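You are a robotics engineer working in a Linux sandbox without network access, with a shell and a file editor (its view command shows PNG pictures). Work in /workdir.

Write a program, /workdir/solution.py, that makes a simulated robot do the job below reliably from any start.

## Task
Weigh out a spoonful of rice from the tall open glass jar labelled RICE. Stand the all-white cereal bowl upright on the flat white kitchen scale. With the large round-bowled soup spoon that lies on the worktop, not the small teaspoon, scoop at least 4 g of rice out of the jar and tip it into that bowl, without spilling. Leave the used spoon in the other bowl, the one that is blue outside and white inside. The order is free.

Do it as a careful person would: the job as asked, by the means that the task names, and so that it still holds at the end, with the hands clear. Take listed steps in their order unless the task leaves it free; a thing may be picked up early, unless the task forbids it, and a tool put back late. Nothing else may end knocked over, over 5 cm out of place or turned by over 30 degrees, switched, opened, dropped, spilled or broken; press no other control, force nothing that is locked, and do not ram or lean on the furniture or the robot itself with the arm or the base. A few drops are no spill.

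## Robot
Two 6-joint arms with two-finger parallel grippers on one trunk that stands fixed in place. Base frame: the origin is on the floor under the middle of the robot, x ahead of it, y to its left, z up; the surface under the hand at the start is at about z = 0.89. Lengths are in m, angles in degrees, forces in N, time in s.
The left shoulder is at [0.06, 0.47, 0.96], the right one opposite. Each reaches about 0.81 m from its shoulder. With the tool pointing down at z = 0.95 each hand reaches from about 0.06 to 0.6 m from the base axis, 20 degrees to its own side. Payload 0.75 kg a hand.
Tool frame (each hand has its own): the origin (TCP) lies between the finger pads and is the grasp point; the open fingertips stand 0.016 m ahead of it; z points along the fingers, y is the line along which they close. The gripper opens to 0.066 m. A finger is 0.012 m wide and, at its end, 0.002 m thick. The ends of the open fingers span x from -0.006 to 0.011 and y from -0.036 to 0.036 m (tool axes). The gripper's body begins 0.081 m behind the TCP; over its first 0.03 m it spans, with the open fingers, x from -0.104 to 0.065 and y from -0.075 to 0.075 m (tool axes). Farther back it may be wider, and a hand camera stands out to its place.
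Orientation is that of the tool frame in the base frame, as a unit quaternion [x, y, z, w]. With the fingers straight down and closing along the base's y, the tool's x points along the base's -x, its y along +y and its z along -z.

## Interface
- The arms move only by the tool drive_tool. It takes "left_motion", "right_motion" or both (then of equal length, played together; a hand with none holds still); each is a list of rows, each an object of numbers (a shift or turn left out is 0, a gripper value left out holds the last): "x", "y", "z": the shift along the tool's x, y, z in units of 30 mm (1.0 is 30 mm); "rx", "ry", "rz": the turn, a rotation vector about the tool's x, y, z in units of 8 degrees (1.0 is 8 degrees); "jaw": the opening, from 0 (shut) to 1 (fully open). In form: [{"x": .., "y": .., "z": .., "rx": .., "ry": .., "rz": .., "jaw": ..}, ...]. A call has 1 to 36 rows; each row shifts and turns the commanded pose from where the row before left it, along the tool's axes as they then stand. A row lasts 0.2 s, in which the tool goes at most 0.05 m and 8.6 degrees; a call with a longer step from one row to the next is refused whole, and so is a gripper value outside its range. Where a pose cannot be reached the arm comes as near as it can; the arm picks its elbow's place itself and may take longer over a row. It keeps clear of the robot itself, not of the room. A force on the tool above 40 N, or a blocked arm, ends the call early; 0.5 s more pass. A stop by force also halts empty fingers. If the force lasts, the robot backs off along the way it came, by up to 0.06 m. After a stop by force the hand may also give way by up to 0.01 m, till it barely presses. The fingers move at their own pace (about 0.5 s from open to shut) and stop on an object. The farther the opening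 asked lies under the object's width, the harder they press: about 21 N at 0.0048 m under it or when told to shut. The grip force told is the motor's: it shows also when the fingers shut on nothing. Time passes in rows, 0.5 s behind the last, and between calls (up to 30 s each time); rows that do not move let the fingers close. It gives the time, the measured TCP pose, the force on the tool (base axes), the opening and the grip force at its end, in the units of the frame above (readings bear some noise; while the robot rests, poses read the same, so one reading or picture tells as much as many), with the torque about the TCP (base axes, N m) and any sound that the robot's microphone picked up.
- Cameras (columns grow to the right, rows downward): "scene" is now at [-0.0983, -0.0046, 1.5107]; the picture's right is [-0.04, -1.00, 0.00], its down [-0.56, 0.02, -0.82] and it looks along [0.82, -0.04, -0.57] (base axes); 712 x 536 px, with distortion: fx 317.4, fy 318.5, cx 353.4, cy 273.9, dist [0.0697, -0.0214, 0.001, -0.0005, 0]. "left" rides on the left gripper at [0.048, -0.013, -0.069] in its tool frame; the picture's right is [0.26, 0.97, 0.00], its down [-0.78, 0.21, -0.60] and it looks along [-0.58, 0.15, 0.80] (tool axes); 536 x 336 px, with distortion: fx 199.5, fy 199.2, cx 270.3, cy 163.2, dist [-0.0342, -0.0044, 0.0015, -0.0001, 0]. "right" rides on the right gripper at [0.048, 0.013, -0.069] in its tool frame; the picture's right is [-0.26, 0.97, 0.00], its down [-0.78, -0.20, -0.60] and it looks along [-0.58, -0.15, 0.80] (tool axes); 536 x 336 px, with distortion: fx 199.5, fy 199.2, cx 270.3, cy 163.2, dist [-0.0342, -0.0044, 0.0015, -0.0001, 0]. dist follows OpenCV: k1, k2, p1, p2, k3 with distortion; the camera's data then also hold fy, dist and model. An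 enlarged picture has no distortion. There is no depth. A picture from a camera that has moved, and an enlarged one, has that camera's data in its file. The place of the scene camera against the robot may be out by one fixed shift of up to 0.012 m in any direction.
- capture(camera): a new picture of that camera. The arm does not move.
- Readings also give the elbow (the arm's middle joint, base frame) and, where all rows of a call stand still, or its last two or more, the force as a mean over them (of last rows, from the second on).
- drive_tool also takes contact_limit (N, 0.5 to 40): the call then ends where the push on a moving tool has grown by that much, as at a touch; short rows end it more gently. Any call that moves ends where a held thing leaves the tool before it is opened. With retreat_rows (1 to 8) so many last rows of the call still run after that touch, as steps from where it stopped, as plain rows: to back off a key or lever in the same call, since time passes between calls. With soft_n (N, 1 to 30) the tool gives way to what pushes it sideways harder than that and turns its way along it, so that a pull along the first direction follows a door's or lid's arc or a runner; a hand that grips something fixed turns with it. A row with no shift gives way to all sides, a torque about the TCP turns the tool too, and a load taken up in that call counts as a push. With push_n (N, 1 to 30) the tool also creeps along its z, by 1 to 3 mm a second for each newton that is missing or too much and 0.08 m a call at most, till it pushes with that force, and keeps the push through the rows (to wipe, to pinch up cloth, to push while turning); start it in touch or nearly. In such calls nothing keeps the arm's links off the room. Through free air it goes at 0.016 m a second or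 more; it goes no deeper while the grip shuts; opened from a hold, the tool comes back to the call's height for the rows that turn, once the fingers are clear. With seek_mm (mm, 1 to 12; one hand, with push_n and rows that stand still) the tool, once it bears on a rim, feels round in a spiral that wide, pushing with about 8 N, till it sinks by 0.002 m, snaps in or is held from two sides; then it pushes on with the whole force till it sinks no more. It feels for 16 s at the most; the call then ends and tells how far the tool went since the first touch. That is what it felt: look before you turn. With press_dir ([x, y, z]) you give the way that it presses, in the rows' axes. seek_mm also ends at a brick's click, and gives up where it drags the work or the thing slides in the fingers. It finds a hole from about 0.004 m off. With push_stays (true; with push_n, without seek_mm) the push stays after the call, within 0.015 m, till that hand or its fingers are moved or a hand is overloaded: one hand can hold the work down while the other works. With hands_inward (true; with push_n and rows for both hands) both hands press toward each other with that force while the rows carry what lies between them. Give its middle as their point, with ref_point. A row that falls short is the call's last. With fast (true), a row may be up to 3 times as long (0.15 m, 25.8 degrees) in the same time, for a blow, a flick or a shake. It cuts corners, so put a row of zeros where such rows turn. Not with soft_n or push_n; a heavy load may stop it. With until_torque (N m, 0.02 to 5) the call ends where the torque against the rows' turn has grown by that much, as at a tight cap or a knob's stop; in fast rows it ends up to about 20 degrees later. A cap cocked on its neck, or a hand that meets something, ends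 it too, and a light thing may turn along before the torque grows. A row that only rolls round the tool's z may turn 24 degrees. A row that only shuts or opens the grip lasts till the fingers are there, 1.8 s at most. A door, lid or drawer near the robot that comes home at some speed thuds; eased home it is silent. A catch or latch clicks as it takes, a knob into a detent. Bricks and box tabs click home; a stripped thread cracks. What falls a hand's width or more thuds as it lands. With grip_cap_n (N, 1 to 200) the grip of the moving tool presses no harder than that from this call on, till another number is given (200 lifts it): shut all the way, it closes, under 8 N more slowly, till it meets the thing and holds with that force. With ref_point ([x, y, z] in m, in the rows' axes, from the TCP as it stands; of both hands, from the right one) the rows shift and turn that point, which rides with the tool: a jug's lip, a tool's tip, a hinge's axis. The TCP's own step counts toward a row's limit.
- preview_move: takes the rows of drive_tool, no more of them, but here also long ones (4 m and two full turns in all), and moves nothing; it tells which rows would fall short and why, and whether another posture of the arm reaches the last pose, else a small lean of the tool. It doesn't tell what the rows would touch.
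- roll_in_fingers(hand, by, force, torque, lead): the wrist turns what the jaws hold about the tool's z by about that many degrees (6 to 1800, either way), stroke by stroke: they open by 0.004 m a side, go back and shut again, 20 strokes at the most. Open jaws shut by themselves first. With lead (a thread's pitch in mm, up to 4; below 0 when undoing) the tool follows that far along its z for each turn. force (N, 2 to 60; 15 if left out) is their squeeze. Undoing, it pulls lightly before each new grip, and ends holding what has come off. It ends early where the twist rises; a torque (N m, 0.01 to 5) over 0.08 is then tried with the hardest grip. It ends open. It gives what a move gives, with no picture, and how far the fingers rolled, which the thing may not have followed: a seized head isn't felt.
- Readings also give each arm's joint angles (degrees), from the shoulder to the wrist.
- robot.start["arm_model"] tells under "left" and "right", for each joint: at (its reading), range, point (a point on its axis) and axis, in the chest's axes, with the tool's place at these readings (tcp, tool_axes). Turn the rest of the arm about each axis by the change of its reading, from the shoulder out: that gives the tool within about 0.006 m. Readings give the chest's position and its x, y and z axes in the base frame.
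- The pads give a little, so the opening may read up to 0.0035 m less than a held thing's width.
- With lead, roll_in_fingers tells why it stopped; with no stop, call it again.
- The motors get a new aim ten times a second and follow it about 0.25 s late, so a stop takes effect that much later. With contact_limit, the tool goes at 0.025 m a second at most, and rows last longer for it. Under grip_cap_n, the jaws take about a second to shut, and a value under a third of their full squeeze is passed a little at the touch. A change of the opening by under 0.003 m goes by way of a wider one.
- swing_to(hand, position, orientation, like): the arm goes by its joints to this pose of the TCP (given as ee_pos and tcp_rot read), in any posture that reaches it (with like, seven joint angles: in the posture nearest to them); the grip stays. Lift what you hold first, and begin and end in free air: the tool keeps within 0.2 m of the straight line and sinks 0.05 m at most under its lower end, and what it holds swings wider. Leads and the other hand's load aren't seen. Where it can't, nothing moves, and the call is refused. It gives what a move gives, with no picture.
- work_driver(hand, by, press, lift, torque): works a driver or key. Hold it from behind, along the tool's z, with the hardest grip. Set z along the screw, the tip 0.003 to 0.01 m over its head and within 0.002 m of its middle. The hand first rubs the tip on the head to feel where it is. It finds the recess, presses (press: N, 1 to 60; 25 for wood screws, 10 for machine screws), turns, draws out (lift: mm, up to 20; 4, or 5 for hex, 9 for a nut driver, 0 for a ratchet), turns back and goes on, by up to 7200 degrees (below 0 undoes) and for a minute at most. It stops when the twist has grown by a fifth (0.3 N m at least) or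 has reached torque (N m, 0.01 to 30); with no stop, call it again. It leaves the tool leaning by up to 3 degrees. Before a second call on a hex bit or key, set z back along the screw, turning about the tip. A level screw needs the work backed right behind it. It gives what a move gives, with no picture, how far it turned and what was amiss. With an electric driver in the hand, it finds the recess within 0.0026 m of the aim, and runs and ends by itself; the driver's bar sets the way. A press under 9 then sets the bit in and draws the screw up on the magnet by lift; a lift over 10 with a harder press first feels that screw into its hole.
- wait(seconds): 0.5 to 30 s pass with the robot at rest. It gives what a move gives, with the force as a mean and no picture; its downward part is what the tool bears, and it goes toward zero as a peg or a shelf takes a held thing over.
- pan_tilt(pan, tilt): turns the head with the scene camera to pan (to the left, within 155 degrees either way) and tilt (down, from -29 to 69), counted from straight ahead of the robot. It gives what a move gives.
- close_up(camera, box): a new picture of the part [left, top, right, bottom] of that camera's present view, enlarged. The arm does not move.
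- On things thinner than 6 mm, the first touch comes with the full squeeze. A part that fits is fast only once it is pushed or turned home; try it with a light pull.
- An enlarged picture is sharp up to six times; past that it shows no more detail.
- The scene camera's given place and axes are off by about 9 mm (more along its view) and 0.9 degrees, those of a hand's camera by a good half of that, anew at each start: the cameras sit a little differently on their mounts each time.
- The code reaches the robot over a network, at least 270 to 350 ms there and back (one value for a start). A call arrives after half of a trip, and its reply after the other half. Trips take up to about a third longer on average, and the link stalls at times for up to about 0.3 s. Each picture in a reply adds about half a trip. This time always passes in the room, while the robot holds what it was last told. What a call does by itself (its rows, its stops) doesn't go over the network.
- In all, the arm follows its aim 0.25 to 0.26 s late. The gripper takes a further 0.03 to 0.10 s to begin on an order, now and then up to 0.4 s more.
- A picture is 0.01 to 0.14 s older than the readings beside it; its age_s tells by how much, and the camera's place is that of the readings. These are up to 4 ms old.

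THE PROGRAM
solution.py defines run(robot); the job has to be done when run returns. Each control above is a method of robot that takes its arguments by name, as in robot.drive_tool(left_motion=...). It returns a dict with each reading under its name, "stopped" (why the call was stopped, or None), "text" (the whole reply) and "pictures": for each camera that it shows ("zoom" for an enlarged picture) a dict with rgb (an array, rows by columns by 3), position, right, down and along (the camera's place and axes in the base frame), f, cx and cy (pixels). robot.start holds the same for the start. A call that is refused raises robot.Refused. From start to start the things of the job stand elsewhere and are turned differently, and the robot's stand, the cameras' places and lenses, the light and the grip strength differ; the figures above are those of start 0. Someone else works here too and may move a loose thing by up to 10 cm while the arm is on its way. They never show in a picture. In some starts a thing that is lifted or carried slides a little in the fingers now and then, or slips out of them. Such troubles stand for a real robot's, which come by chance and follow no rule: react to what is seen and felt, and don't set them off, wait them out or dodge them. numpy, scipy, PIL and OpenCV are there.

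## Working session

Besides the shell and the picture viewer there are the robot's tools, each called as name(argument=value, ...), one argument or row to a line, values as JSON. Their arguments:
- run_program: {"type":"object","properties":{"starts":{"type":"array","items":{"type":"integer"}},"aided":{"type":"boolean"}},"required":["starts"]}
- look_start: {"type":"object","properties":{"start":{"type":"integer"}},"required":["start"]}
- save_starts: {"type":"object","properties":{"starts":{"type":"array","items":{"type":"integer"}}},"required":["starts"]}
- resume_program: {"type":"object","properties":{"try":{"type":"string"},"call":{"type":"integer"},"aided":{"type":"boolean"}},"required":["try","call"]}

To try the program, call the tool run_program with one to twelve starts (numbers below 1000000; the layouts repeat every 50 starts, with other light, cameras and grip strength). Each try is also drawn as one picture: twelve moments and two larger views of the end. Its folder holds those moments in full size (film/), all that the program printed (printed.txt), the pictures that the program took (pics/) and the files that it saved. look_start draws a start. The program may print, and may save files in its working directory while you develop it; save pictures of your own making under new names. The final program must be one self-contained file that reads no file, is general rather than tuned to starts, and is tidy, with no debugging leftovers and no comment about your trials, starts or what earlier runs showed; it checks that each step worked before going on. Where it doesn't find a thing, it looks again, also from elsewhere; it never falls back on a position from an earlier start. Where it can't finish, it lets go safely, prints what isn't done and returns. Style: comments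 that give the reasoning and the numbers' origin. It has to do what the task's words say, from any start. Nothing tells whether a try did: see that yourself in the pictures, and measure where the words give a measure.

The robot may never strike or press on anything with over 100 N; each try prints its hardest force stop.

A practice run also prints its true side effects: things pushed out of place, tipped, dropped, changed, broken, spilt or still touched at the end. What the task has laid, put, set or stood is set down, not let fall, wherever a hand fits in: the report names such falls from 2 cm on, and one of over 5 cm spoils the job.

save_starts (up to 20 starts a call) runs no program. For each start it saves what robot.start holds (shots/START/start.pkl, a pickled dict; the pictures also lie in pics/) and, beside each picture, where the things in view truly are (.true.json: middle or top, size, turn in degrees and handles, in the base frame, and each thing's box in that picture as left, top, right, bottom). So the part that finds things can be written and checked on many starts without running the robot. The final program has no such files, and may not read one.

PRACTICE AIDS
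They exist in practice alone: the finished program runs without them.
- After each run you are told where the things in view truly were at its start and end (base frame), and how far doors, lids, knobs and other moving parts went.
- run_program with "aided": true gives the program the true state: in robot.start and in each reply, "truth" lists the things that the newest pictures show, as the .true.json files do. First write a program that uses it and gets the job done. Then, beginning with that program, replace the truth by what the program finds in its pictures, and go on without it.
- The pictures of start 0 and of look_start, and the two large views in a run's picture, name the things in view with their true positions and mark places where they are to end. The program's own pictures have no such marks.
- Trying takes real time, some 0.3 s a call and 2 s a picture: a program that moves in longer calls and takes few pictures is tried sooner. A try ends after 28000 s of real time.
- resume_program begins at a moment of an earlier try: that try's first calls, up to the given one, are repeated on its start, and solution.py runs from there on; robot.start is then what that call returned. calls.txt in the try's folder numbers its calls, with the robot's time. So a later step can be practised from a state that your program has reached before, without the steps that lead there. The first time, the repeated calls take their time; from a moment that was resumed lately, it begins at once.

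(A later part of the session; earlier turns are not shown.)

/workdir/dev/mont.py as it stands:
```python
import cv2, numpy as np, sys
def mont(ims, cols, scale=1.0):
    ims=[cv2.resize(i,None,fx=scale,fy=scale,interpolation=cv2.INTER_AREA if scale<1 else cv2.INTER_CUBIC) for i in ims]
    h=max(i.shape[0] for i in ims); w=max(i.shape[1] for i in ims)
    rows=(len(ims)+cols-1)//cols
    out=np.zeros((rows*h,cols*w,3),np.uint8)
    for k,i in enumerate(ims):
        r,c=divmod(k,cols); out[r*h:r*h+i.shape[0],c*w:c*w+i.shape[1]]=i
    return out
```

```bash
cd /workdir; python3 - <<'EOF'
import json,pickle,numpy as np
np.set_printoptions(precision=3,suppress=True,linewidth=200)
for s in range(50):
    th={}
    for c in ('scene','left','right'):
        t=json.load(open(f'shots/{s}/pics/000_{c}.true.json'))
        for x in t['things']:
            n=x['name']
            if n=='cereal bowl': n='W' if x['centre'][1]<-0.1 else 'B'
            th[n]=x
    st=pickle.load(open(f'shots/{s}/start.pkl','rb'))
    f=lambda n: np.array(th[n].get('centre',th[n].get('top'))[:2]) if n in th else None
    print(s,'W',f('W'),'pan',f('kitchen scale pan'),'jar',f('rice jar'),'B',f('B'),'sp',f('soup spoon'),th['soup spoon']['yaw'],'mug',f('mug'),'tsp',f('teaspoon'),'cam',st['pictures']['scene']['position'],round(st['pictures']['scene']['f']), st['head pan, tilt'], np.array(st['left_ee_pos']),np.array(st['right_ee_pos']), th['rice jar']['foot_top_z'])
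EOF
```

```text
0 W [ 0.524 -0.337] pan [ 0.428 -0.17 ] jar [0.408 0.014] B [0.593 0.035] sp [0.484 0.216] -29.0 mug [0.66  0.452] tsp [0.57 0.7 ] cam [-0.098 -0.005  1.511] 317 [-2.4, 34.4] [0.301 0.47  1.158] [ 0.306 -0.179  1.154] [0.89, 1.048]
1 W [ 0.494 -0.277] pan [ 0.478 -0.02 ] jar [0.442 0.142] B [0.659 0.248] sp [0.498 0.373] -100.0 mug None tsp None cam [-0.104 -0.005  1.498] 332 [-2.6, 41.1] [0.268 0.113 1.154] [ 0.278 -0.084  1.154] [0.89, 1.048]
2 W [ 0.418 -0.259] pan [ 0.378 -0.02 ] jar [0.29  0.188] B [0.536 0.251] sp [0.381 0.382] -114.0 mug None tsp None cam [-0.118  0.021  1.481] 281 [13.1, 51.2] [0.26  0.13  1.154] [ 0.271 -0.102  1.155] [0.89, 1.048]
3 W [ 0.562 -0.28 ] pan [ 0.428 -0.02 ] jar [0.369 0.2  ] B [0.611 0.247] sp [0.48 0.35] -90.0 mug None tsp None cam [-0.099  0.006  1.511] 289 [3.5, 34.5] [0.306 0.179 1.155] [ 0.275 -0.093  1.154] [0.89, 1.048]
4 W [ 0.529 -0.287] pan [ 0.428 -0.02 ] jar [0.346 0.192] B [0.603 0.221] sp [0.48 0.35] -90.0 mug None tsp None cam [-0.102  0.004  1.502] 300 [2.4, 39.4] [0.309 0.173 1.155] [ 0.28  -0.075  1.154] [0.89, 1.048]
5 W [ 0.533 -0.367] pan [ 0.428 -0.07 ] jar [0.352 0.153] B [0.56 0.17] sp [0.493 0.301] -22.0 mug None tsp None cam [-0.116 -0.012  1.482] 335 [-7.6, 50.6] [0.273 0.1   1.154] [ 0.309 -0.174  1.155] [0.89, 1.048]
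6 W [ 0.547 -0.277] pan [ 0.378 -0.02 ] jar [0.356 0.167] B [0.577 0.23 ] sp [0.395 0.34 ] -82.0 mug None tsp None cam [-0.106  0.014  1.497] 289 [7.8, 41.7] [0.256 0.137 1.18 ] [ 0.266 -0.644  1.151] [0.89, 1.048]
7 W [ 0.535 -0.266] pan [0.378 0.03 ] jar [0.348 0.26 ] B [0.606 0.282] sp [0.475 0.386] -95.0 mug None tsp None cam [-0.118  0.004  1.478] 313 [2.5, 53.1] [0.254 0.14  1.181] [ 0.3   -0.47   1.158] [0.89, 1.048]
8 W [ 0.495 -0.266] pan [ 0.428 -0.02 ] jar [0.341 0.123] B [0.56 0.22] sp [0.417 0.354] -62.0 mug None tsp None cam [-0.105 -0.001  1.496] 282 [-0.8, 42.5] [0.305 0.18  1.154] [ 0.26  -0.128  1.155] [0.89, 1.048]
9 W [ 0.452 -0.336] pan [ 0.378 -0.02 ] jar [0.428 0.148] B [0.601 0.196] sp [0.42  0.372] -37.0 mug None tsp None cam [-0.113  0.002  1.484] 360 [1.3, 49.4] [0.261 0.128 1.154] [ 0.276 -0.089  1.154] [0.89, 1.048]
10 W [ 0.517 -0.272] pan [0.428 0.03 ] jar [0.394 0.181] B [0.612 0.24 ] sp [0.515 0.401] 176.0 mug None tsp None cam [-0.117 -0.006  1.479] 321 [-4.0, 52.4] [0.304 0.183 1.155] [ 0.276 -0.09   1.154] [0.89, 1.048]
11 W [ 0.407 -0.348] pan [ 0.378 -0.07 ] jar [0.324 0.088] B [0.505 0.125] sp [0.43 0.3 ] -90.0 mug [0.61  0.552] tsp None cam [-0.123 -0.012  1.473] 321 [-8.1, 56.3] [0.301 0.47  1.158] [ 0.26  -0.13   1.155] [0.89, 1.048]
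12 W [ 0.539 -0.387] pan [ 0.428 -0.02 ] jar [0.375 0.157] B [0.591 0.22 ] sp [0.506 0.339] 171.0 mug None tsp None cam [-0.106 -0.006  1.496] 266 [-3.6, 42.6] [0.277 0.091 1.154] [ 0.274 -0.095  1.154] [0.89, 1.048]
13 W [ 0.481 -0.244] pan [0.378 0.03 ] jar [0.396 0.229] B [0.588 0.313] sp [0.391 0.374] 2.0 mug None tsp None cam [-0.112 -0.     1.486] 358 [-0.2, 48.0] [0.26  0.13  1.154] [ 0.301 -0.47   1.158] [0.89, 1.048]
14 W [ 0.389 -0.418] pan [ 0.378 -0.07 ] jar [0.36  0.092] B [0.594 0.187] sp [0.357 0.308] -38.0 mug None tsp None cam [-0.119 -0.018  1.479] 276 [-11.3, 52.8] [0.272 0.101 1.154] [ 0.261 -0.126  1.155] [0.89, 1.048]
15 W [ 0.518 -0.426] pan [ 0.428 -0.07 ] jar [0.419 0.074] B [0.613 0.159] sp [0.45  0.281] -76.0 mug None tsp None cam [-0.103  0.002  1.5  ] 275 [1.2, 40.1] [0.275 0.095 1.154] [ 0.293 -0.2    1.155] [0.89, 1.048]
16 W [ 0.463 -0.241] pan [ 0.378 -0.02 ] jar [0.347 0.174] B [0.574 0.212] sp [0.445 0.351] -174.0 mug None tsp None cam [-0.109  0.003  1.49 ] 284 [1.7, 45.8] [0.302 0.186 1.18 ] [ 0.276 -0.091  1.154] [0.89, 1.048]
17 W [ 0.42  -0.208] pan [ 0.378 -0.02 ] jar [0.316 0.176] B [0.575 0.231] sp [0.367 0.361] -19.0 mug None tsp None cam [-0.102  0.006  1.503] 331 [3.4, 38.6] [0.264 0.121 1.155] [ 0.28  -0.077  1.154] [0.89, 1.048]
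18 W [ 0.572 -0.332] pan [0.428 0.03 ] jar [0.42 0.23] B [0.659 0.304] sp [0.421 0.388] -63.0 mug None tsp None cam [-0.106  0.014  1.497] 299 [7.6, 41.6] [0.264 0.121 1.154] [ 0.281 -0.075  1.156] [0.89, 1.048]
19 W [ 0.458 -0.325] pan [ 0.378 -0.02 ] jar [0.366 0.156] B [0.6 0.2] sp [0.418 0.372] -58.0 mug None tsp None cam [-0.112  0.009  1.486] 308 [5.7, 48.1] [0.273 0.099 1.154] [ 0.277 -0.089  1.154] [0.89, 1.048]
20 W [ 0.484 -0.355] pan [ 0.378 -0.02 ] jar [0.356 0.177] B [0.572 0.221] sp [0.363 0.337] 7.0 mug None tsp None cam [-0.105  0.002  1.498] 264 [1.3, 41.6] [0.262 0.126 1.154] [ 0.258 -0.132  1.155] [0.89, 1.048]
21 W [ 0.452 -0.325] pan [ 0.428 -0.02 ] jar [0.348 0.153] B [0.56 0.22] sp [0.432 0.321] 75.0 mug None tsp None cam [-0.111 -0.01   1.489] 331 [-6.0, 46.7] [0.263 0.124 1.154] [ 0.278 -0.081  1.154] [0.89, 1.048]
22 W [ 0.368 -0.268] pan [ 0.378 -0.02 ] jar [0.335 0.165] B [0.562 0.22 ] sp [0.397 0.338] -76.0 mug None tsp None cam [-0.12  -0.003  1.476] 279 [-2.2, 54.8] [0.266 0.117 1.155] [ 0.275 -0.094  1.154] [0.89, 1.048]
23 W [ 0.609 -0.334] pan [ 0.478 -0.02 ] jar [0.484 0.201] B [0.683 0.26 ] sp [0.487 0.31 ] -5.0 mug None tsp None cam [-0.1    0.003  1.506] 355 [1.8, 36.7] [0.263 0.124 1.155] [ 0.277 -0.089  1.154] [0.89, 1.048]
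24 W [ 0.526 -0.425] pan [ 0.428 -0.07 ] jar [0.38  0.132] B [0.556 0.147] sp [0.467 0.317] -150.0 mug [0.66  0.552] tsp None cam [-0.109 -0.014  1.492] 331 [-8.3, 44.8] [0.301 0.471 1.159] [ 0.308 -0.175  1.154] [0.89, 1.048]
25 W [ 0.561 -0.362] pan [ 0.378 -0.02 ] jar [0.346 0.152] B [0.577 0.262] sp [0.412 0.331] -66.0 mug None tsp None cam [-0.117 -0.006  1.479] 311 [-3.8, 52.3] [0.266 0.116 1.155] [ 0.256 -0.655  1.172] [0.89, 1.048]
26 W [ 0.472 -0.184] pan [0.378 0.03 ] jar [0.365 0.197] B [0.579 0.249] sp [0.391 0.345] -60.0 mug None tsp None cam [-0.108  0.023  1.495] 334 [13.1, 42.9] [0.291 0.202 1.155] [ 0.278 -0.083  1.153] [0.89, 1.048]
27 W [ 0.391 -0.382] pan [ 0.378 -0.02 ] jar [0.345 0.165] B [0.582 0.239] sp [0.343 0.32 ] -35.0 mug None tsp None cam [-0.114 -0.004  1.483] 358 [-2.3, 50.0] [0.274 0.097 1.153] [ 0.272 -0.102  1.155] [0.89, 1.048]
28 W [ 0.417 -0.364] pan [ 0.378 -0.02 ] jar [0.354 0.16 ] B [0.606 0.202] sp [0.419 0.333] 39.0 mug None tsp None cam [-0.104 -0.003  1.499] 265 [-1.4, 41.0] [0.267 0.115 1.155] [ 0.268 -0.112  1.154] [0.89, 1.048]
29 W [ 0.409 -0.222] pan [ 0.378 -0.02 ] jar [0.388 0.174] B [0.605 0.255] sp [0.394 0.315] -3.0 mug None tsp None cam [-0.118 -0.009  1.479] 320 [-6.1, 52.7] [0.296 0.196 1.155] [ 0.275 -0.093  1.154] [0.89, 1.048]
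30 W [ 0.508 -0.259] pan [ 0.378 -0.07 ] jar [0.392 0.124] B [0.561 0.149] sp [0.413 0.284] -93.0 mug None tsp None cam [-0.116  0.016  1.483] 322 [10.0, 50.2] [0.265 0.119 1.154] [ 0.275 -0.093  1.154] [0.89, 1.048]
31 W [ 0.395 -0.429] pan [ 0.378 -0.02 ] jar [0.346 0.181] B [0.576 0.198] sp [0.387 0.371] -38.0 mug None tsp None cam [-0.116 -0.004  1.481] 360 [-2.8, 51.5] [0.276 0.088 1.153] [ 0.256 -0.137  1.155] [0.89, 1.048]
32 W [ 0.54  -0.287] pan [ 0.378 -0.07 ] jar [0.355 0.096] B [0.559 0.207] sp [0.361 0.25 ] -7.0 mug None tsp None cam [-0.119 -0.009  1.477] 295 [-6.0, 53.7] [0.279 0.081 1.154] [ 0.265 -0.119  1.154] [0.89, 1.048]
33 W [ 0.414 -0.451] pan [ 0.378 -0.07 ] jar [0.342 0.086] B [0.557 0.156] sp [0.373 0.252] -9.0 mug None tsp None cam [-0.106 -0.023  1.5  ] 364 [-12.7, 40.3] [0.279 0.082 1.154] [ 0.296 -0.195  1.155] [0.89, 1.048]
34 W [ 0.467 -0.327] pan [ 0.378 -0.12 ] jar [0.363 0.111] B [0.567 0.14 ] sp [0.41  0.282] -87.0 mug None tsp None cam [-0.114  0.006  1.483] 313 [4.0, 50.0] [0.276 0.09  1.154] [ 0.311 -0.171  1.154] [0.89, 1.048]
35 W [ 0.519 -0.312] pan [ 0.428 -0.07 ] jar [0.392 0.124] B [0.643 0.171] sp [0.455 0.295] -143.0 mug None tsp None cam [-0.103  0.002  1.5  ] 317 [1.1, 40.0] [0.275 0.093 1.153] [ 0.249 -0.661  1.147] [0.89, 1.048]
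36 W [ 0.505 -0.243] pan [ 0.378 -0.02 ] jar [0.352 0.14 ] B [0.593 0.204] sp [0.459 0.318] -76.0 mug None tsp None cam [-0.106  0.012  1.496] 267 [6.9, 42.5] [0.267 0.115 1.155] [ 0.265 -0.644  1.148] [0.89, 1.048]
37 W [ 0.399 -0.402] pan [ 0.378 -0.07 ] jar [0.362 0.092] B [0.566 0.147] sp [0.462 0.281] -173.0 mug [0.61  0.552] tsp None cam [-0.12  -0.011  1.477] 272 [-7.1, 54.1] [0.3   0.47  1.158] [ 0.256 -0.136  1.155] [0.89, 1.048]
38 W [ 0.429 -0.384] pan [ 0.428 -0.07 ] jar [0.4   0.101] B [0.598 0.133] sp [0.405 0.266] -2.0 mug [0.66  0.552] tsp None cam [-0.114 -0.008  1.484] 333 [-4.8, 49.4] [0.3   0.47  1.158] [ 0.308 -0.176  1.155] [0.89, 1.048]
39 W [ 0.475 -0.244] pan [0.428 0.03 ] jar [0.37  0.264] B [0.614 0.303] sp [0.403 0.398] 14.0 mug None tsp None cam [-0.107  0.005  1.494] 298 [2.9, 43.7] [0.31  0.173 1.155] [ 0.279 -0.079  1.154] [0.89, 1.048]
40 W [ 0.461 -0.293] pan [ 0.428 -0.07 ] jar [0.367 0.16 ] B [0.612 0.196] sp [0.452 0.328] -124.0 mug None tsp None cam [-0.114  0.008  1.484] 360 [4.7, 49.6] [0.273 0.099 1.154] [ 0.275 -0.091  1.154] [0.89, 1.048]
41 W [ 0.554 -0.326] pan [ 0.428 -0.02 ] jar [0.413 0.171] B [0.642 0.248] sp [0.458 0.327] 148.0 mug None tsp None cam [-0.107  0.007  1.494] 361 [4.0, 43.4] [0.255 0.138 1.155] [ 0.263 -0.646  1.148] [0.89, 1.048]
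42 W [ 0.449 -0.316] pan [ 0.378 -0.02 ] jar [0.332 0.157] B [0.568 0.262] sp [0.374 0.319] 94.0 mug None tsp None cam [-0.115 -0.001  1.482] 330 [-0.4, 50.5] [0.309 0.173 1.155] [ 0.263 -0.123  1.155] [0.89, 1.048]
43 W [ 0.492 -0.298] pan [ 0.428 -0.07 ] jar [0.371 0.116] B [0.579 0.203] sp [0.417 0.293] -112.0 mug None tsp None cam [-0.12   0.014  1.478] 289 [8.9, 53.6] [0.273 0.099 1.154] [ 0.271 -0.105  1.154] [0.89, 1.048]
44 W [ 0.525 -0.255] pan [ 0.478 -0.02 ] jar [0.387 0.193] B [0.61 0.22] sp [0.487 0.326] -95.0 mug None tsp None cam [-0.103 -0.004  1.5  ] 274 [-2.3, 40.4] [0.306 0.179 1.155] [ 0.279 -0.08   1.154] [0.89, 1.048]
45 W [ 0.475 -0.39 ] pan [ 0.378 -0.07 ] jar [0.284 0.084] B [0.494 0.161] sp [0.401 0.294] -179.0 mug [0.61  0.552] tsp None cam [-0.112 -0.015  1.487] 337 [-9.3, 47.6] [0.3   0.47  1.159] [ 0.262 -0.126  1.155] [0.89, 1.048]
46 W [ 0.47  -0.279] pan [ 0.378 -0.02 ] jar [0.365 0.137] B [0.603 0.245] sp [0.38  0.334] 25.0 mug None tsp None cam [-0.114 -0.004  1.484] 292 [-2.3, 49.8] [0.301 0.186 1.175] [ 0.275 -0.093  1.154] [0.89, 1.048]
47 W [ 0.469 -0.302] pan [ 0.378 -0.02 ] jar [0.297 0.158] B [0.51 0.22] sp [0.38  0.361] -83.0 mug None tsp None cam [-0.105  0.004  1.497] 362 [2.4, 41.9] [0.259 0.133 1.155] [ 0.271 -0.105  1.154] [0.89, 1.048]
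48 W [ 0.391 -0.365] pan [ 0.378 -0.02 ] jar [0.294 0.189] B [0.453 0.207] sp [0.43  0.345] -176.0 mug None tsp None cam [-0.108 -0.012  1.493] 334 [-6.8, 44.2] [0.268 0.11  1.154] [ 0.262 -0.126  1.154] [0.89, 1.048]
49 W [ 0.429 -0.194] pan [ 0.378 -0.02 ] jar [0.34  0.134] B [0.587 0.204] sp [0.43 0.35] -90.0 mug None tsp None cam [-0.106  0.019  1.499] 282 [10.8, 40.9] [0.259 0.131 1.154] [ 0.273 -0.1    1.154] [0.89, 1.048]
```

```bash
cd /workdir; cat > solution.py <<'EOF'
import numpy as np, cv2, pickle, os, sys, time
from scipy.spatial.transform import Rotation as Rot

def proj(p, X):
    d = np.asarray(X) - p['position']
    x, y, z = d @ p['right'], d @ p['down'], d @ p['along']
    return p['cx'] + p['f']*x/z, p['cy'] + p['f']*y/z

def run(robot):
    print(os.getcwd(), sys.version, os.listdir('.'))
    s = robot.start
    print(s.keys())
    T = {t['name']+str(i): t for i, t in enumerate(s['truth'])} if isinstance(s['truth'], list) else s['truth']
    print(T)
    r = robot.swing_to(hand='left', position=[0.25, 0.62, 1.2], orientation=[0,1,0,0])
    print(r['text']); print(r.keys())
    r = robot.swing_to(hand='right', position=[0.25, -0.62, 1.2], orientation=[0,1,0,0])
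    print(r['text'])
    r = robot.pan_tilt(pan=0, tilt=45)
    print(r['text']); print(r['pictures'].keys())
    r = robot.capture(camera='scene')
    p = r['pictures']['scene']
    print(r['truth'])
    for t in r['truth']:
        if 'box' in t and 'centre' in t:
            b = t['box']; cx, cy = (b[0]+b[2])/2, (b[1]+b[3])/2
            w = 60
            z = robot.close_up(camera='scene', box=[int(cx-w), int(cy-w*0.75), int(cx+w), int(cy+w*0.75)])
            q = z['pictures']['zoom']
            print(t['name'], z['t'], {k: (v if k != 'rgb' else v.shape) for k, v in q.items()})
    z = robot.close_up(camera='scene', box=[300,200,340,300])
    q = z['pictures']['zoom']
    print(z['text'], {k: (v if k != 'rgb' else v.shape) for k, v in q.items()})
    z = robot.close_up(camera='left', box=[200,100,340,200])
    q = z['pictures']['zoom']
    print(z['text'], {k: (v if k != 'rgb' else v.shape) for k, v in q.items()})
EOF
```

```text
(no output)
```

run_program(
  starts=[1],
  aided=true,
)

```text
start 1: the program ran to its end; ended at 9 s after 6 calls; force stops 0; side effects: none; picture: runs/004_start1/film.png
truly, at the start (base frame, m): cereal bowl middle [0.494, -0.277, 0.921], turned -108.0 degrees; kitchen scale pan top [0.478, -0.02, 0.908], turned -90.0 degrees; soup spoon middle [0.498, 0.373, 0.899], turned -100.0 degrees; rice jar middle [0.442, 0.142, 0.969], turned -65.0 degrees; cereal bowl middle [0.659, 0.248, 0.921], turned 43.0 degrees; kitchen scale tare button middle [0.374, -0.075, 0.909], slid to -0.0 (shut 0.0, open 0.002); kitchen scale middle [0.46, -0.02, 0.899], turned -90.0 degrees
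truly, at the end (base frame, m): cereal bowl middle [0.494, -0.277, 0.921], turned -108.0 degrees; kitchen scale pan top [0.478, -0.02, 0.908], turned -90.0 degrees; soup spoon middle [0.498, 0.373, 0.899], turned -100.0 degrees; rice jar middle [0.442, 0.142, 0.969], turned -65.0 degrees; cereal bowl middle [0.659, 0.248, 0.921], turned 43.0 degrees; over-door hook middle [0.377, -0.778, 0.826], turned -90.0 degrees; tea towel loop middle [0.372, -0.778, 0.797], turned -90.0 degrees
truly, parts that move: kitchen scale tare button slides from 0 (shut) to 2 (open) mm: -0 at the start, -0 to -0 on the way, -0 at the end
[-0.0002, -0.0002, 0.9599]
chest axes: [[1.0, 0.0, 0.0], [0.0, 1.0, 0.0], [0.0, 0.0, 1.0]]
head pan, tilt: [-2.6, 41.1]
t: 7.1
left_ee_pos: [0.2545, 0.6225, 1.1947]
left_tcp_rot: [-0.001, 1.0, -0.006, -0.007]
left_ft_force: [8.4, 5.0, 7.2]
left_ft_torque: [0.17, -0.28, -0.02]
left_finger_gap: 0.0662
left_finger_force: 0.1
left_joint angles: [-38.2, -14.9, 0.0, 79.4, 0.1, 116.6, -38.0]
left_elbow: [0.0436, 0.4592, 1.2689]
right_ee_pos: [0.2547, -0.6232, 1.1939]
right_tcp_rot: [0.001, 1.0, 0.009, -0.011]
right_ft_force: [9.5, -6.5, 11.9]
right_ft_torque: [0.11, 0.27, -0.06]
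right_finger_gap: 0.0662
right_finger_force: 0.0
right_joint angles: [-38.2, -14.6, 0.0, 79.3, -0.1, 117.0, -38.2]
right_elbow: [0.0449, -0.4574, 1.2654]
chest position: [-0.0002, -0.0002, 0.9599]
chest axes: [[1.0, 0.0, 0.0], [0.0, 1.0, 0.0], [0.0, 0.0, 1.0]]
head pan, tilt: [0.0, 45.0]
dict_keys([])
[{'name': 'cereal bowl', 'centre': [0.494, -0.277, 0.921], 'size': [0.13, 0.128, 0.062], 'yaw': -108.0, 'tilt': 0, 'foot_top_z': [0.89, 0.952]}, {'name': 'kitchen scale pan', 'top': [0.478, -0.02, 0.908], 'size': [0.146, 0.14], 'yaw': -90.0}, {'name': 'soup spoon', 'centre': [0.498, 0.373, 0.899], 'size': [0.177, 0.045, 0.018], 'yaw': -100.0, 'tilt': 0, 'foot_top_z': [0.89, 0.908], 'handles': [[0.502, 0.397, 0.899]]}, {'name': 'rice jar', 'centre': [0.442, 0.142, 0.969], 'size': [0.09, 0.09, 0.158], 'yaw': -65.0, 'tilt': 0, 'foot_top_z': [0.89, 1.048]}, {'name': 'cereal bowl', 'centre': [0.659, 0.248, 0.921], 'size': [0.13, 0.128, 0.062], 'yaw': 43.0, 'tilt': 0, 'foot_top_z': [0.89, 0.952]}, {'name': 'over-door hook', 'centre': [0.377, -0.778, 0.826], 'size': [0.016, 0.053, 0.073], 'yaw': -90.0, 'tilt': 0, 'foot_top_z': [0.79, 0.863]}, {'name': 'tea towel loop', 'centre': [0.372, -0.778, 0.797], 'size': [0.018, 0.006, 0.023], 'yaw': -90.0, 'tilt': 0, 'foot_top_z': [0.786, 0.809]}]
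5.42 times; it has an f, cx and cy of its own {'position': array([-0.1082,  0.    ,  1.4915]), 'right': array([ 6.e-04, -1.e+00,  0.e+00]), 'down': array([-7.074e-01, -5.000e-04, -7.068e-01]), 'along': array([ 7.068e-01,  5.000e-04, -7.074e-01]), 'f': 1801.5, 'cx': 536.5, 'cy': 397.9, 'age_s': 0.043, 'rgb': (539, 712, 3)}
3.29 times; it has an f, cx and cy of its own {'position': array([0.2077, 0.6101, 1.2645]), 'right': array([-0.2581,  0.9661, -0.0091]), 'down': array([0.7827, 0.2145, 0.5842]), 'along': array([ 0.5664,  0.1436, -0.8115]), 'f': 656.0, 'cx': 268.9, 'cy': 210.2, 'age_s': 0.04, 'rgb': (332, 536, 3)}
```

```bash
cd /workdir; ls -R runs/004_start1; head -c 2500 runs/004_start1/printed.txt; cat runs/004_start1/calls.txt; grep -n "dict_keys" runs/004_start1/printed.txt
```

```text
runs/004_start1:
calls.txt
film
film.png
pics
printed.txt
solution.py

runs/004_start1/film:
00_0s.png
01_0s.png
02_6s.png
03_6s.png
04_6s.png
05_6s.png
06_7s.png
07_7s.png
08_7s.png
09_7s.png
10_9s.png
11_9s.png

runs/004_start1/pics:
000_left.json
000_left.png
000_right.json
000_right.png
000_scene.json
000_scene.png
005_scene.json
005_scene.png
006_zoom.json
006_zoom.png
007_zoom.json
007_zoom.png
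/workdir/runs/004_start1 3.13.15 (main, Aug  5 2026, 12:25:43) [GCC 15.3.0] ['.link', 'solution.py', 'printed.txt', 'pics']
dict_keys(['stopped', 'text', 't', 'left_ee_pos', 'left_tcp_rot', 'left_ft_force', 'left_ft_torque', 'left_finger_gap', 'left_finger_force', 'left_joint angles', 'left_elbow', 'right_ee_pos', 'right_tcp_rot', 'right_ft_force', 'right_ft_torque', 'right_finger_gap', 'right_finger_force', 'right_joint angles', 'right_elbow', 'chest position', 'chest axes', 'head pan, tilt', 'truth', 'pictures', 'arm_model'])
{'cereal bowl0': {'name': 'cereal bowl', 'centre': [0.494, -0.277, 0.921], 'size': [0.13, 0.128, 0.062], 'yaw': -108.0, 'tilt': 0, 'foot_top_z': [0.89, 0.952]}, 'kitchen scale pan1': {'name': 'kitchen scale pan', 'top': [0.478, -0.02, 0.908], 'size': [0.146, 0.14], 'yaw': -90.0}, 'soup spoon2': {'name': 'soup spoon', 'centre': [0.498, 0.373, 0.899], 'size': [0.177, 0.045, 0.018], 'yaw': -100.0, 'tilt': 0, 'foot_top_z': [0.89, 0.908], 'handles': [[0.502, 0.397, 0.899]]}, 'rice jar3': {'name': 'rice jar', 'centre': [0.442, 0.142, 0.969], 'size': [0.09, 0.09, 0.158], 'yaw': -65.0, 'tilt': 0, 'foot_top_z': [0.89, 1.048]}, 'cereal bowl4': {'name': 'cereal bowl', 'centre': [0.659, 0.248, 0.921], 'size': [0.13, 0.128, 0.062], 'yaw': 43.0, 'tilt': 0, 'foot_top_z': [0.89, 0.952]}, 'kitchen scale tare button5': {'name': 'kitchen scale tare button', 'centre': [0.374, -0.075, 0.909], 'handles': [[0.374, -0.075, 0.911]], 'moves': 'slides', 'axis': [0.0, 0.0, -1.0], 'now': -0.0, 'shut_open': [0.0, 0.002]}, 'kitchen scale6': {'name': 'kitchen scale', 'centre': [0.46, -0.02, 0.899], 'size': [0.17, 0.22, 0.018], 'yaw': -90.0, 'tilt': 0, 'foot_top_z': [0.89, 0.908]}}
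t: 2.8
left_ee_pos: [0.2552, 0.6226, 1.1954]
left_tcp_rot: [-0.001, 1.0, -0.005, -0.005]
left_ft_force: [10.1, 7.2, 11.3]
left_ft_torque: [0.19, -0.32, 0.02]
left_finger_gap: 0.0662
left_finger_force: 0.1
left_joint angles: [-38.1, -14.8, 0.0, 79.2, 0.1, 116.6, -38.0]
left_elbow: [0.0448, 0.457, 1.2659]
right_ee_pos: [0.2776, -0.0839, 1.1547]
right_tcp_rot: [-0.001, 1.0, -0.005, -0.003]
right_ft_force: [-6.7, -10.8, -10.9]
right_ft_torque: [0.25, -0.17, -0.01]
right_finger_gap: 0.0662
right_finger_force: 0.0
right_joint angles: [60.6, 26.6, 0.0, 32.7, 0.0, 121.4, 60.5]
right_elbow: [0.1512, -0.3065, 1.1988]
chest position: [-0.0002, -0.0002, 0.9599]
chest axes: [[1.0, 0.0, 0.0], [0.0, 1.0, 0.0], [0.0, 0.0, 1.0]]
head pan, tilt: [-2.6, 41.1]
dict_keys(['stopped', 'text', 't', 'left_ee_pos1 2.8 s swing_to
2 5.8 s swing_to
3 7.1 s pan_tilt
4 7.4 s capture
5 7.9 s close_up
6 8.4 s close_up
2:dict_keys(['stopped', 'text', 't', 'left_ee_pos', 'left_tcp_rot', 'left_ft_force', 'left_ft_torque', 'left_finger_gap', 'left_finger_force', 'left_joint angles', 'left_elbow', 'right_ee_pos', 'right_tcp_rot', 'right_ft_force', 'right_ft_torque', 'right_finger_gap', 'right_finger_force', 'right_joint angles', 'right_elbow', 'chest position', 'chest axes', 'head pan, tilt', 'truth', 'pictures', 'arm_model'])
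24:dict_keys(['stopped', 'text', 't', 'left_ee_pos', 'left_tcp_rot', 'left_ft_force', 'left_ft_torque', 'left_finger_gap', 'left_finger_force', 'left_joint angles', 'left_elbow', 'right_ee_pos', 'right_tcp_rot', 'right_ft_force', 'right_ft_torque', 'right_finger_gap', 'right_finger_force', 'right_joint angles', 'right_elbow', 'chest position', 'chest axes', 'head pan, tilt', 'truth', 'pictures'])
65:dict_keys([])
```

View /workdir/runs/004_start1/film.png

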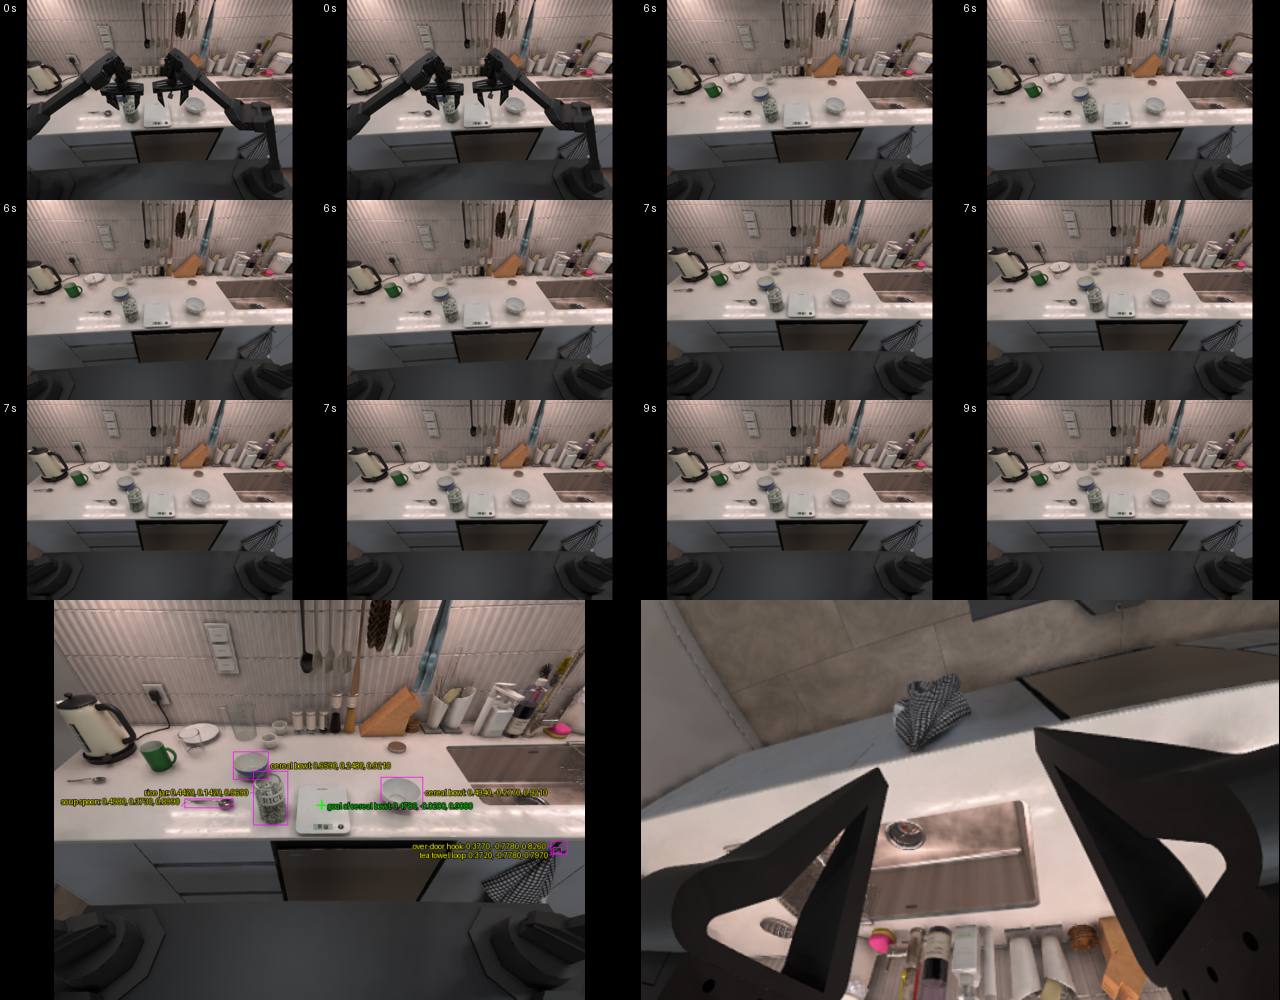

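```bash
cd /workdir; cat > solution.py <<'EOF'
import numpy as np, cv2, pickle, os, sys, time
from scipy.spatial.transform import Rotation as Rot

def proj(p, X):
    d = np.asarray(X) - p['position']
    x, y, z = d @ p['right'], d @ p['down'], d @ p['along']
    return p['cx'] + p['f']*x/z, p['cy'] + p['f']*y/z

def run(robot):
    r = robot.swing_to(hand='left', position=[0.25, 0.62, 1.2], orientation=[0,1,0,0])
    r = robot.swing_to(hand='right', position=[0.25, -0.62, 1.2], orientation=[0,1,0,0])
    r = robot.pan_tilt(pan=0, tilt=45)
    r = robot.capture(camera='scene')
    p = r['pictures']['scene']
    for t in r['truth']:
        if t['name'] in ('cereal bowl','soup spoon','rice jar','kitchen scale'):
            cx, cy = proj(p, t['centre'])
            w = 59
            z = robot.close_up(camera='scene', box=[int(cx-w), int(cy-w*0.75), int(cx+w), int(cy+w*0.75)])
            q = z['pictures']['zoom']
            print(t['name'], z['text'], {k: (v if k != 'rgb' else v.shape) for k, v in q.items()})
    T = {t['name']: t for t in r['truth']}
    j = np.array(T['rice jar']['centre']); sp = np.array(T['soup spoon']['centre'])
    # look from the side at the jar and spoon with the left hand camera
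    r = robot.swing_to(hand='left', position=[j[0]-0.02, j[1]+0.0, 1.12], orientation=[0,1,0,0])
    r = robot.capture(camera='left')
    p = r['pictures']['left']
    cx, cy = proj(p, j+[0,0,0.07])
    z = robot.close_up(camera='left', box=[int(cx-100), int(cy-63), int(cx+100), int(cy+63)])
    r = robot.swing_to(hand='left', position=[sp[0]-0.02, sp[1], 1.12], orientation=[0,1,0,0])
    r = robot.swing_to(hand='left', position=[sp[0]-0.02, sp[1], 0.98], orientation=[0,1,0,0])
    r = robot.capture(camera='left')
    p = r['pictures']['left']
    cx, cy = proj(p, sp)
    z = robot.close_up(camera='left', box=[int(cx-150), max(0,int(cy-94)), int(cx+150), int(cy+94)])
EOF
```

```text
(no output)
```

run_program(
  starts=[1],
  aided=true,
)

```text
start 1: the program ran to its end; ended at 18 s after 15 calls; force stops 0; side effects: none; picture: runs/005_start1/film.png
truly, at the start (base frame, m): cereal bowl middle [0.494, -0.277, 0.921], turned -108.0 degrees; kitchen scale pan top [0.478, -0.02, 0.908], turned -90.0 degrees; soup spoon middle [0.498, 0.373, 0.899], turned -100.0 degrees; rice jar middle [0.442, 0.142, 0.969], turned -65.0 degrees; cereal bowl middle [0.659, 0.248, 0.921], turned 43.0 degrees; kitchen scale tare button middle [0.374, -0.075, 0.909], slid to -0.0 (shut 0.0, open 0.002); kitchen scale middle [0.46, -0.02, 0.899], turned -90.0 degrees
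truly, at the end (base frame, m): cereal bowl middle [0.494, -0.277, 0.921], turned -108.0 degrees; kitchen scale pan top [0.478, -0.02, 0.908], turned -90.0 degrees; soup spoon middle [0.498, 0.373, 0.899], turned -100.0 degrees; rice jar middle [0.442, 0.142, 0.969], turned -65.0 degrees; cereal bowl middle [0.659, 0.248, 0.921], turned 43.0 degrees; cutlery drawer middle [0.601, 0.378, 0.75], slid to 0.0 (shut 0.0, open 0.42); mug middle [0.71, 0.602, 0.937], turned -90.0 degrees; tumbler middle [0.81, 0.52, 0.936], turned -90.0 degrees; kitchen scale middle [0.46, -0.02, 0.899], turned -90.0 degrees; sesame pinch pot middle [0.86, 0.21, 0.913], turned -90.0 degrees; over-door hook middle [0.377, -0.778, 0.826], turned -90.0 degrees; cloth drawer middle [0.592, 0.378, 0.542], slid to 0.0 (shut 0.0, open 0.42); tea towel loop middle [0.372, -0.778, 0.797], turned -90.0 degrees
truly, parts that move: kitchen scale tare button slides from 0 (shut) to 2 (open) mm: -0 at the start, -0 to -0 on the way, -0 at the end; cutlery drawer slides from 0 (shut) to 420 (open) mm: 0 at the start, 0 to 0 on the way, 0 at the end; cloth drawer slides from 0 (shut) to 420 (open) mm: 0 at the start, 0 to 0 on the way, 0 at the end
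cereal bowl 6.09 times; it has an f, cx and cy of its own {'position': array([-0.1082,  0.    ,  1.4916]), 'right': array([-2.e-04, -1.e+00,  0.e+00]), 'down': array([-7.069e-01,  1.000e-04, -7.073e-01]), 'along': array([ 7.073e-01, -1.000e-04, -7.069e-01]), 'f': 2024.2, 'cx': -309.4, 'cy': 326.3, 'age_s': 0.017, 'rgb': (539, 712, 3)}
soup spoon 6.11 times; it has an f, cx and cy of its own {'position': array([-0.1082,  0.    ,  1.4916]), 'right': array([-2.e-04, -1.e+00,  0.e+00]), 'down': array([-7.069e-01,  1.000e-04, -7.073e-01]), 'along': array([ 7.073e-01, -1.000e-04, -7.069e-01]), 'f': 2031.4, 'cx': 1234.6, 'cy': 296.2, 'age_s': 0.038, 'rgb': (539, 712, 3)}
rice jar 6.09 times; it has an f, cx and cy of its own {'position': array([-0.1082,  0.    ,  1.4916]), 'right': array([-2.e-04, -1.e+00,  0.e+00]), 'down': array([-7.069e-01,  1.000e-04, -7.073e-01]), 'along': array([ 7.073e-01, -1.000e-04, -7.069e-01]), 'f': 2024.6, 'cx': 732.5, 'cy': 323.3, 'age_s': 0.025, 'rgb': (539, 712, 3)}
cereal bowl 6.11 times; it has an f, cx and cy of its own {'position': array([-0.1082,  0.    ,  1.4916]), 'right': array([-2.e-04, -1.e+00,  0.e+00]), 'down': array([-7.069e-01,  1.000e-04, -7.073e-01]), 'along': array([ 7.073e-01, -1.000e-04, -7.069e-01]), 'f': 2029.7, 'cx': 883.4, 'cy': 568.5, 'age_s': 0.03, 'rgb': (539, 712, 3)}
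```

```bash
cd /workdir; ls runs/005_start1/pics; python3 - <<'EOF'
import sys; sys.path.insert(0,'dev')
from mont import *
import glob
fs=sorted(glob.glob('runs/005_start1/pics/*.png'))
fs=[f for f in fs if '000_' not in f]
print(fs)
cv2.imwrite('out/a.png',mont([cv2.imread(f) for f in fs[1:5]],2))
cv2.imwrite('out/b.png',mont([cv2.imread(f) for f in fs[5:]],2,1.3))
EOF
```

```text
000_left.json
000_left.png
000_right.json
000_right.png
000_scene.json
000_scene.png
005_scene.json
005_scene.png
006_zoom.json
006_zoom.png
007_zoom.json
007_zoom.png
008_zoom.json
008_zoom.png
009_zoom.json
009_zoom.png
011_left.json
011_left.png
013_zoom.json
013_zoom.png
016_left.json
016_left.png
017_zoom.json
017_zoom.png
['runs/005_start1/pics/005_scene.png', 'runs/005_start1/pics/006_zoom.png', 'runs/005_start1/pics/007_zoom.png', 'runs/005_start1/pics/008_zoom.png', 'runs/005_start1/pics/009_zoom.png', 'runs/005_start1/pics/011_left.png', 'runs/005_start1/pics/013_zoom.png', 'runs/005_start1/pics/016_left.png', 'runs/005_start1/pics/017_zoom.png']
```

View /workdir/out/a.png

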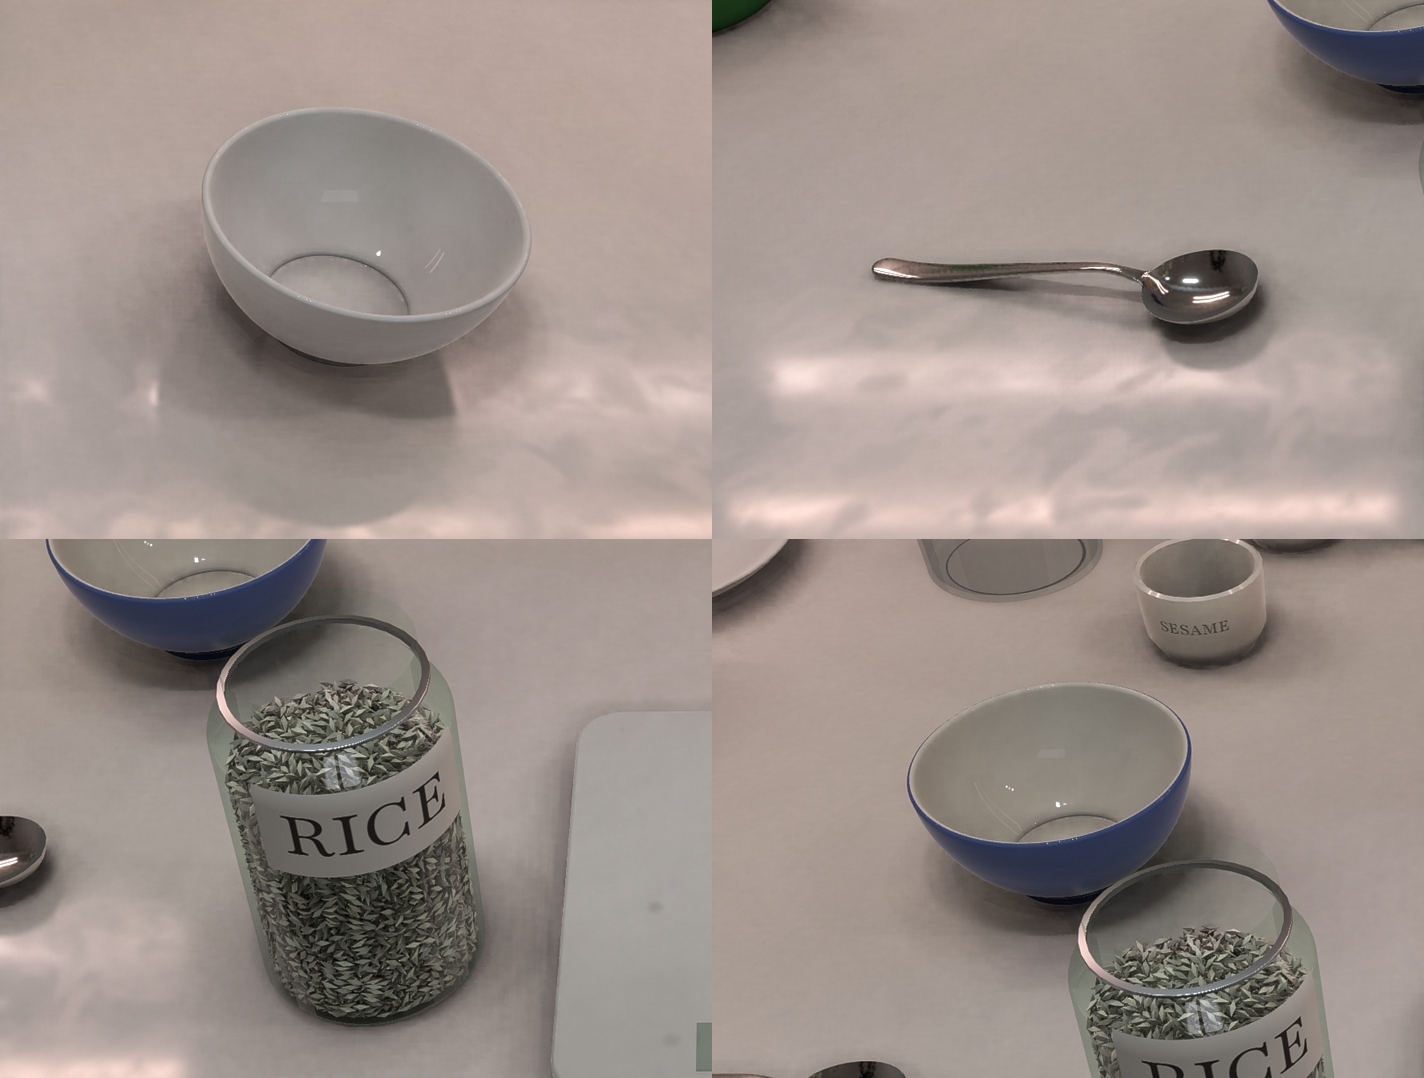

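View /workdir/out/b.png

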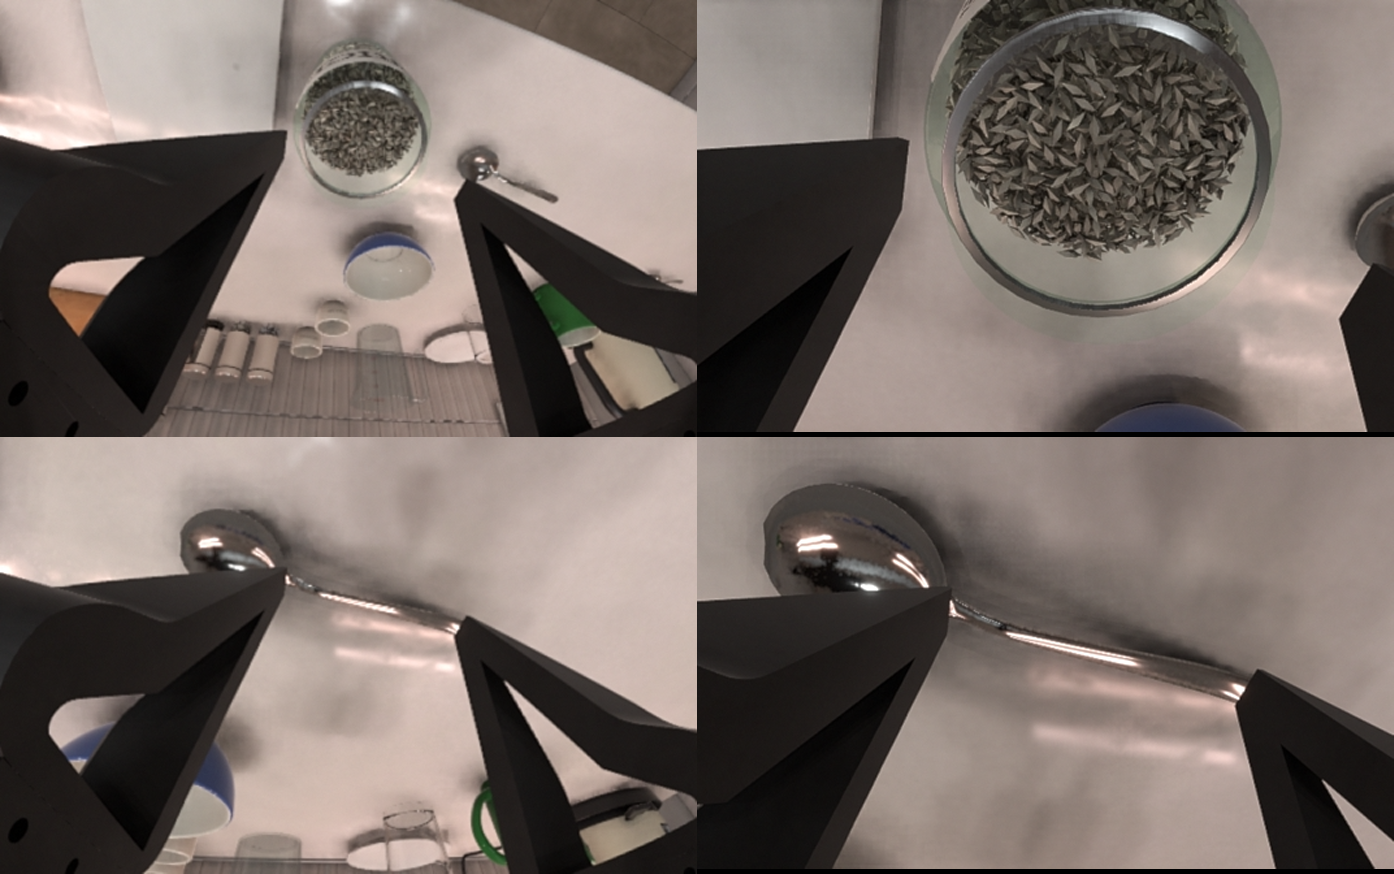

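```bash
cd /workdir; cat > dev/lib.py <<'EOF'
import cv2, json, numpy as np
from mont import mont
np.set_printoptions(precision=4,suppress=True,linewidth=200)
def load(path):
    p=json.load(open(path+'.json'))
    for k in ('position','right','down','along','dist'):
        if k in p: p[k]=np.array(p[k],float)
    p['rgb']=cv2.imread(path+'.png')[:,:,::-1].copy()
    return p
def proj(p,X):
    d=np.atleast_2d(X)-p['position']
    x,y=(d@p['right'])/(d@p['along']),(d@p['down'])/(d@p['along'])
    if 'dist' in p:
        k1,k2,p1,p2,k3=p['dist']; r2=x*x+y*y; g=1+k1*r2+k2*r2**2+k3*r2**3
        x,y=x*g+2*p1*x*y+p2*(r2+2*x*x), y*g+p1*(r2+2*y*y)+2*p2*x*y
    return np.c_[p['cx']+p['f']*x,p['cy']+p.get('fy',p['f'])*y]
def ray(p,uv):
    uv=np.atleast_2d(np.array(uv,float))
    K=np.array([[p['f'],0,p['cx']],[0,p.get('fy',p['f']),p['cy']],[0,0,1]])
    n=cv2.undistortPoints(uv.reshape(-1,1,2),K,p.get('dist',np.zeros(5))).reshape(-1,2)
    return n[:,:1]*p['right']+n[:,1:]*p['down']+p['along']
def onz(p,uv,z):
    d=ray(p,uv); return p['position']+d*((z-p['position'][2])/d[:,2:])
def rect(p,z,c,half,res):
    n=int(2*half/res); g=(np.arange(n)-n/2+.5)*res
    X,Y=np.meshgrid(c[0]-g,c[1]-g,indexing='ij')
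    uv=proj(p,np.c_[X.ravel(),Y.ravel(),np.full(X.size,z)]).reshape(n,n,2).astype(np.float32)
    return cv2.remap(p['rgb'],uv[...,0],uv[...,1],cv2.INTER_CUBIC)
def save(name,rgb): cv2.imwrite('/workdir/out/'+name+'.png',np.ascontiguousarray(rgb[:,:,::-1]))
def grid(im,step=50):
    im=im.copy()
    for x in range(0,im.shape[1],step):
        cv2.line(im,(x,0),(x,8),(255,255,0),1); cv2.putText(im,str(x),(x,18),0,.33,(255,255,0),1)
    for y in range(0,im.shape[0],step):
        cv2.line(im,(0,y),(8,y),(255,255,0),1); cv2.putText(im,str(y),(8,y+4),0,.33,(255,255,0),1)
    return im
EOF
cd dev; python3 - <<'EOF'
from lib import *
R='../runs/005_start1/pics/'
j=load(R+'008_zoom'); w=load(R+'006_zoom'); s=load(R+'007_zoom'); b=load(R+'009_zoom')
ims=[rect(j,1.048,[.442,.142],.07,.0002),rect(w,.952,[.494,-.277],.0875,.00025),rect(s,.9,[.498,.373],.105,.0003),rect(b,.952,[.659,.248],.0875,.00025)]
save('a',mont([grid(i) for i in ims],2))
EOF
```

```text
(no output)
```

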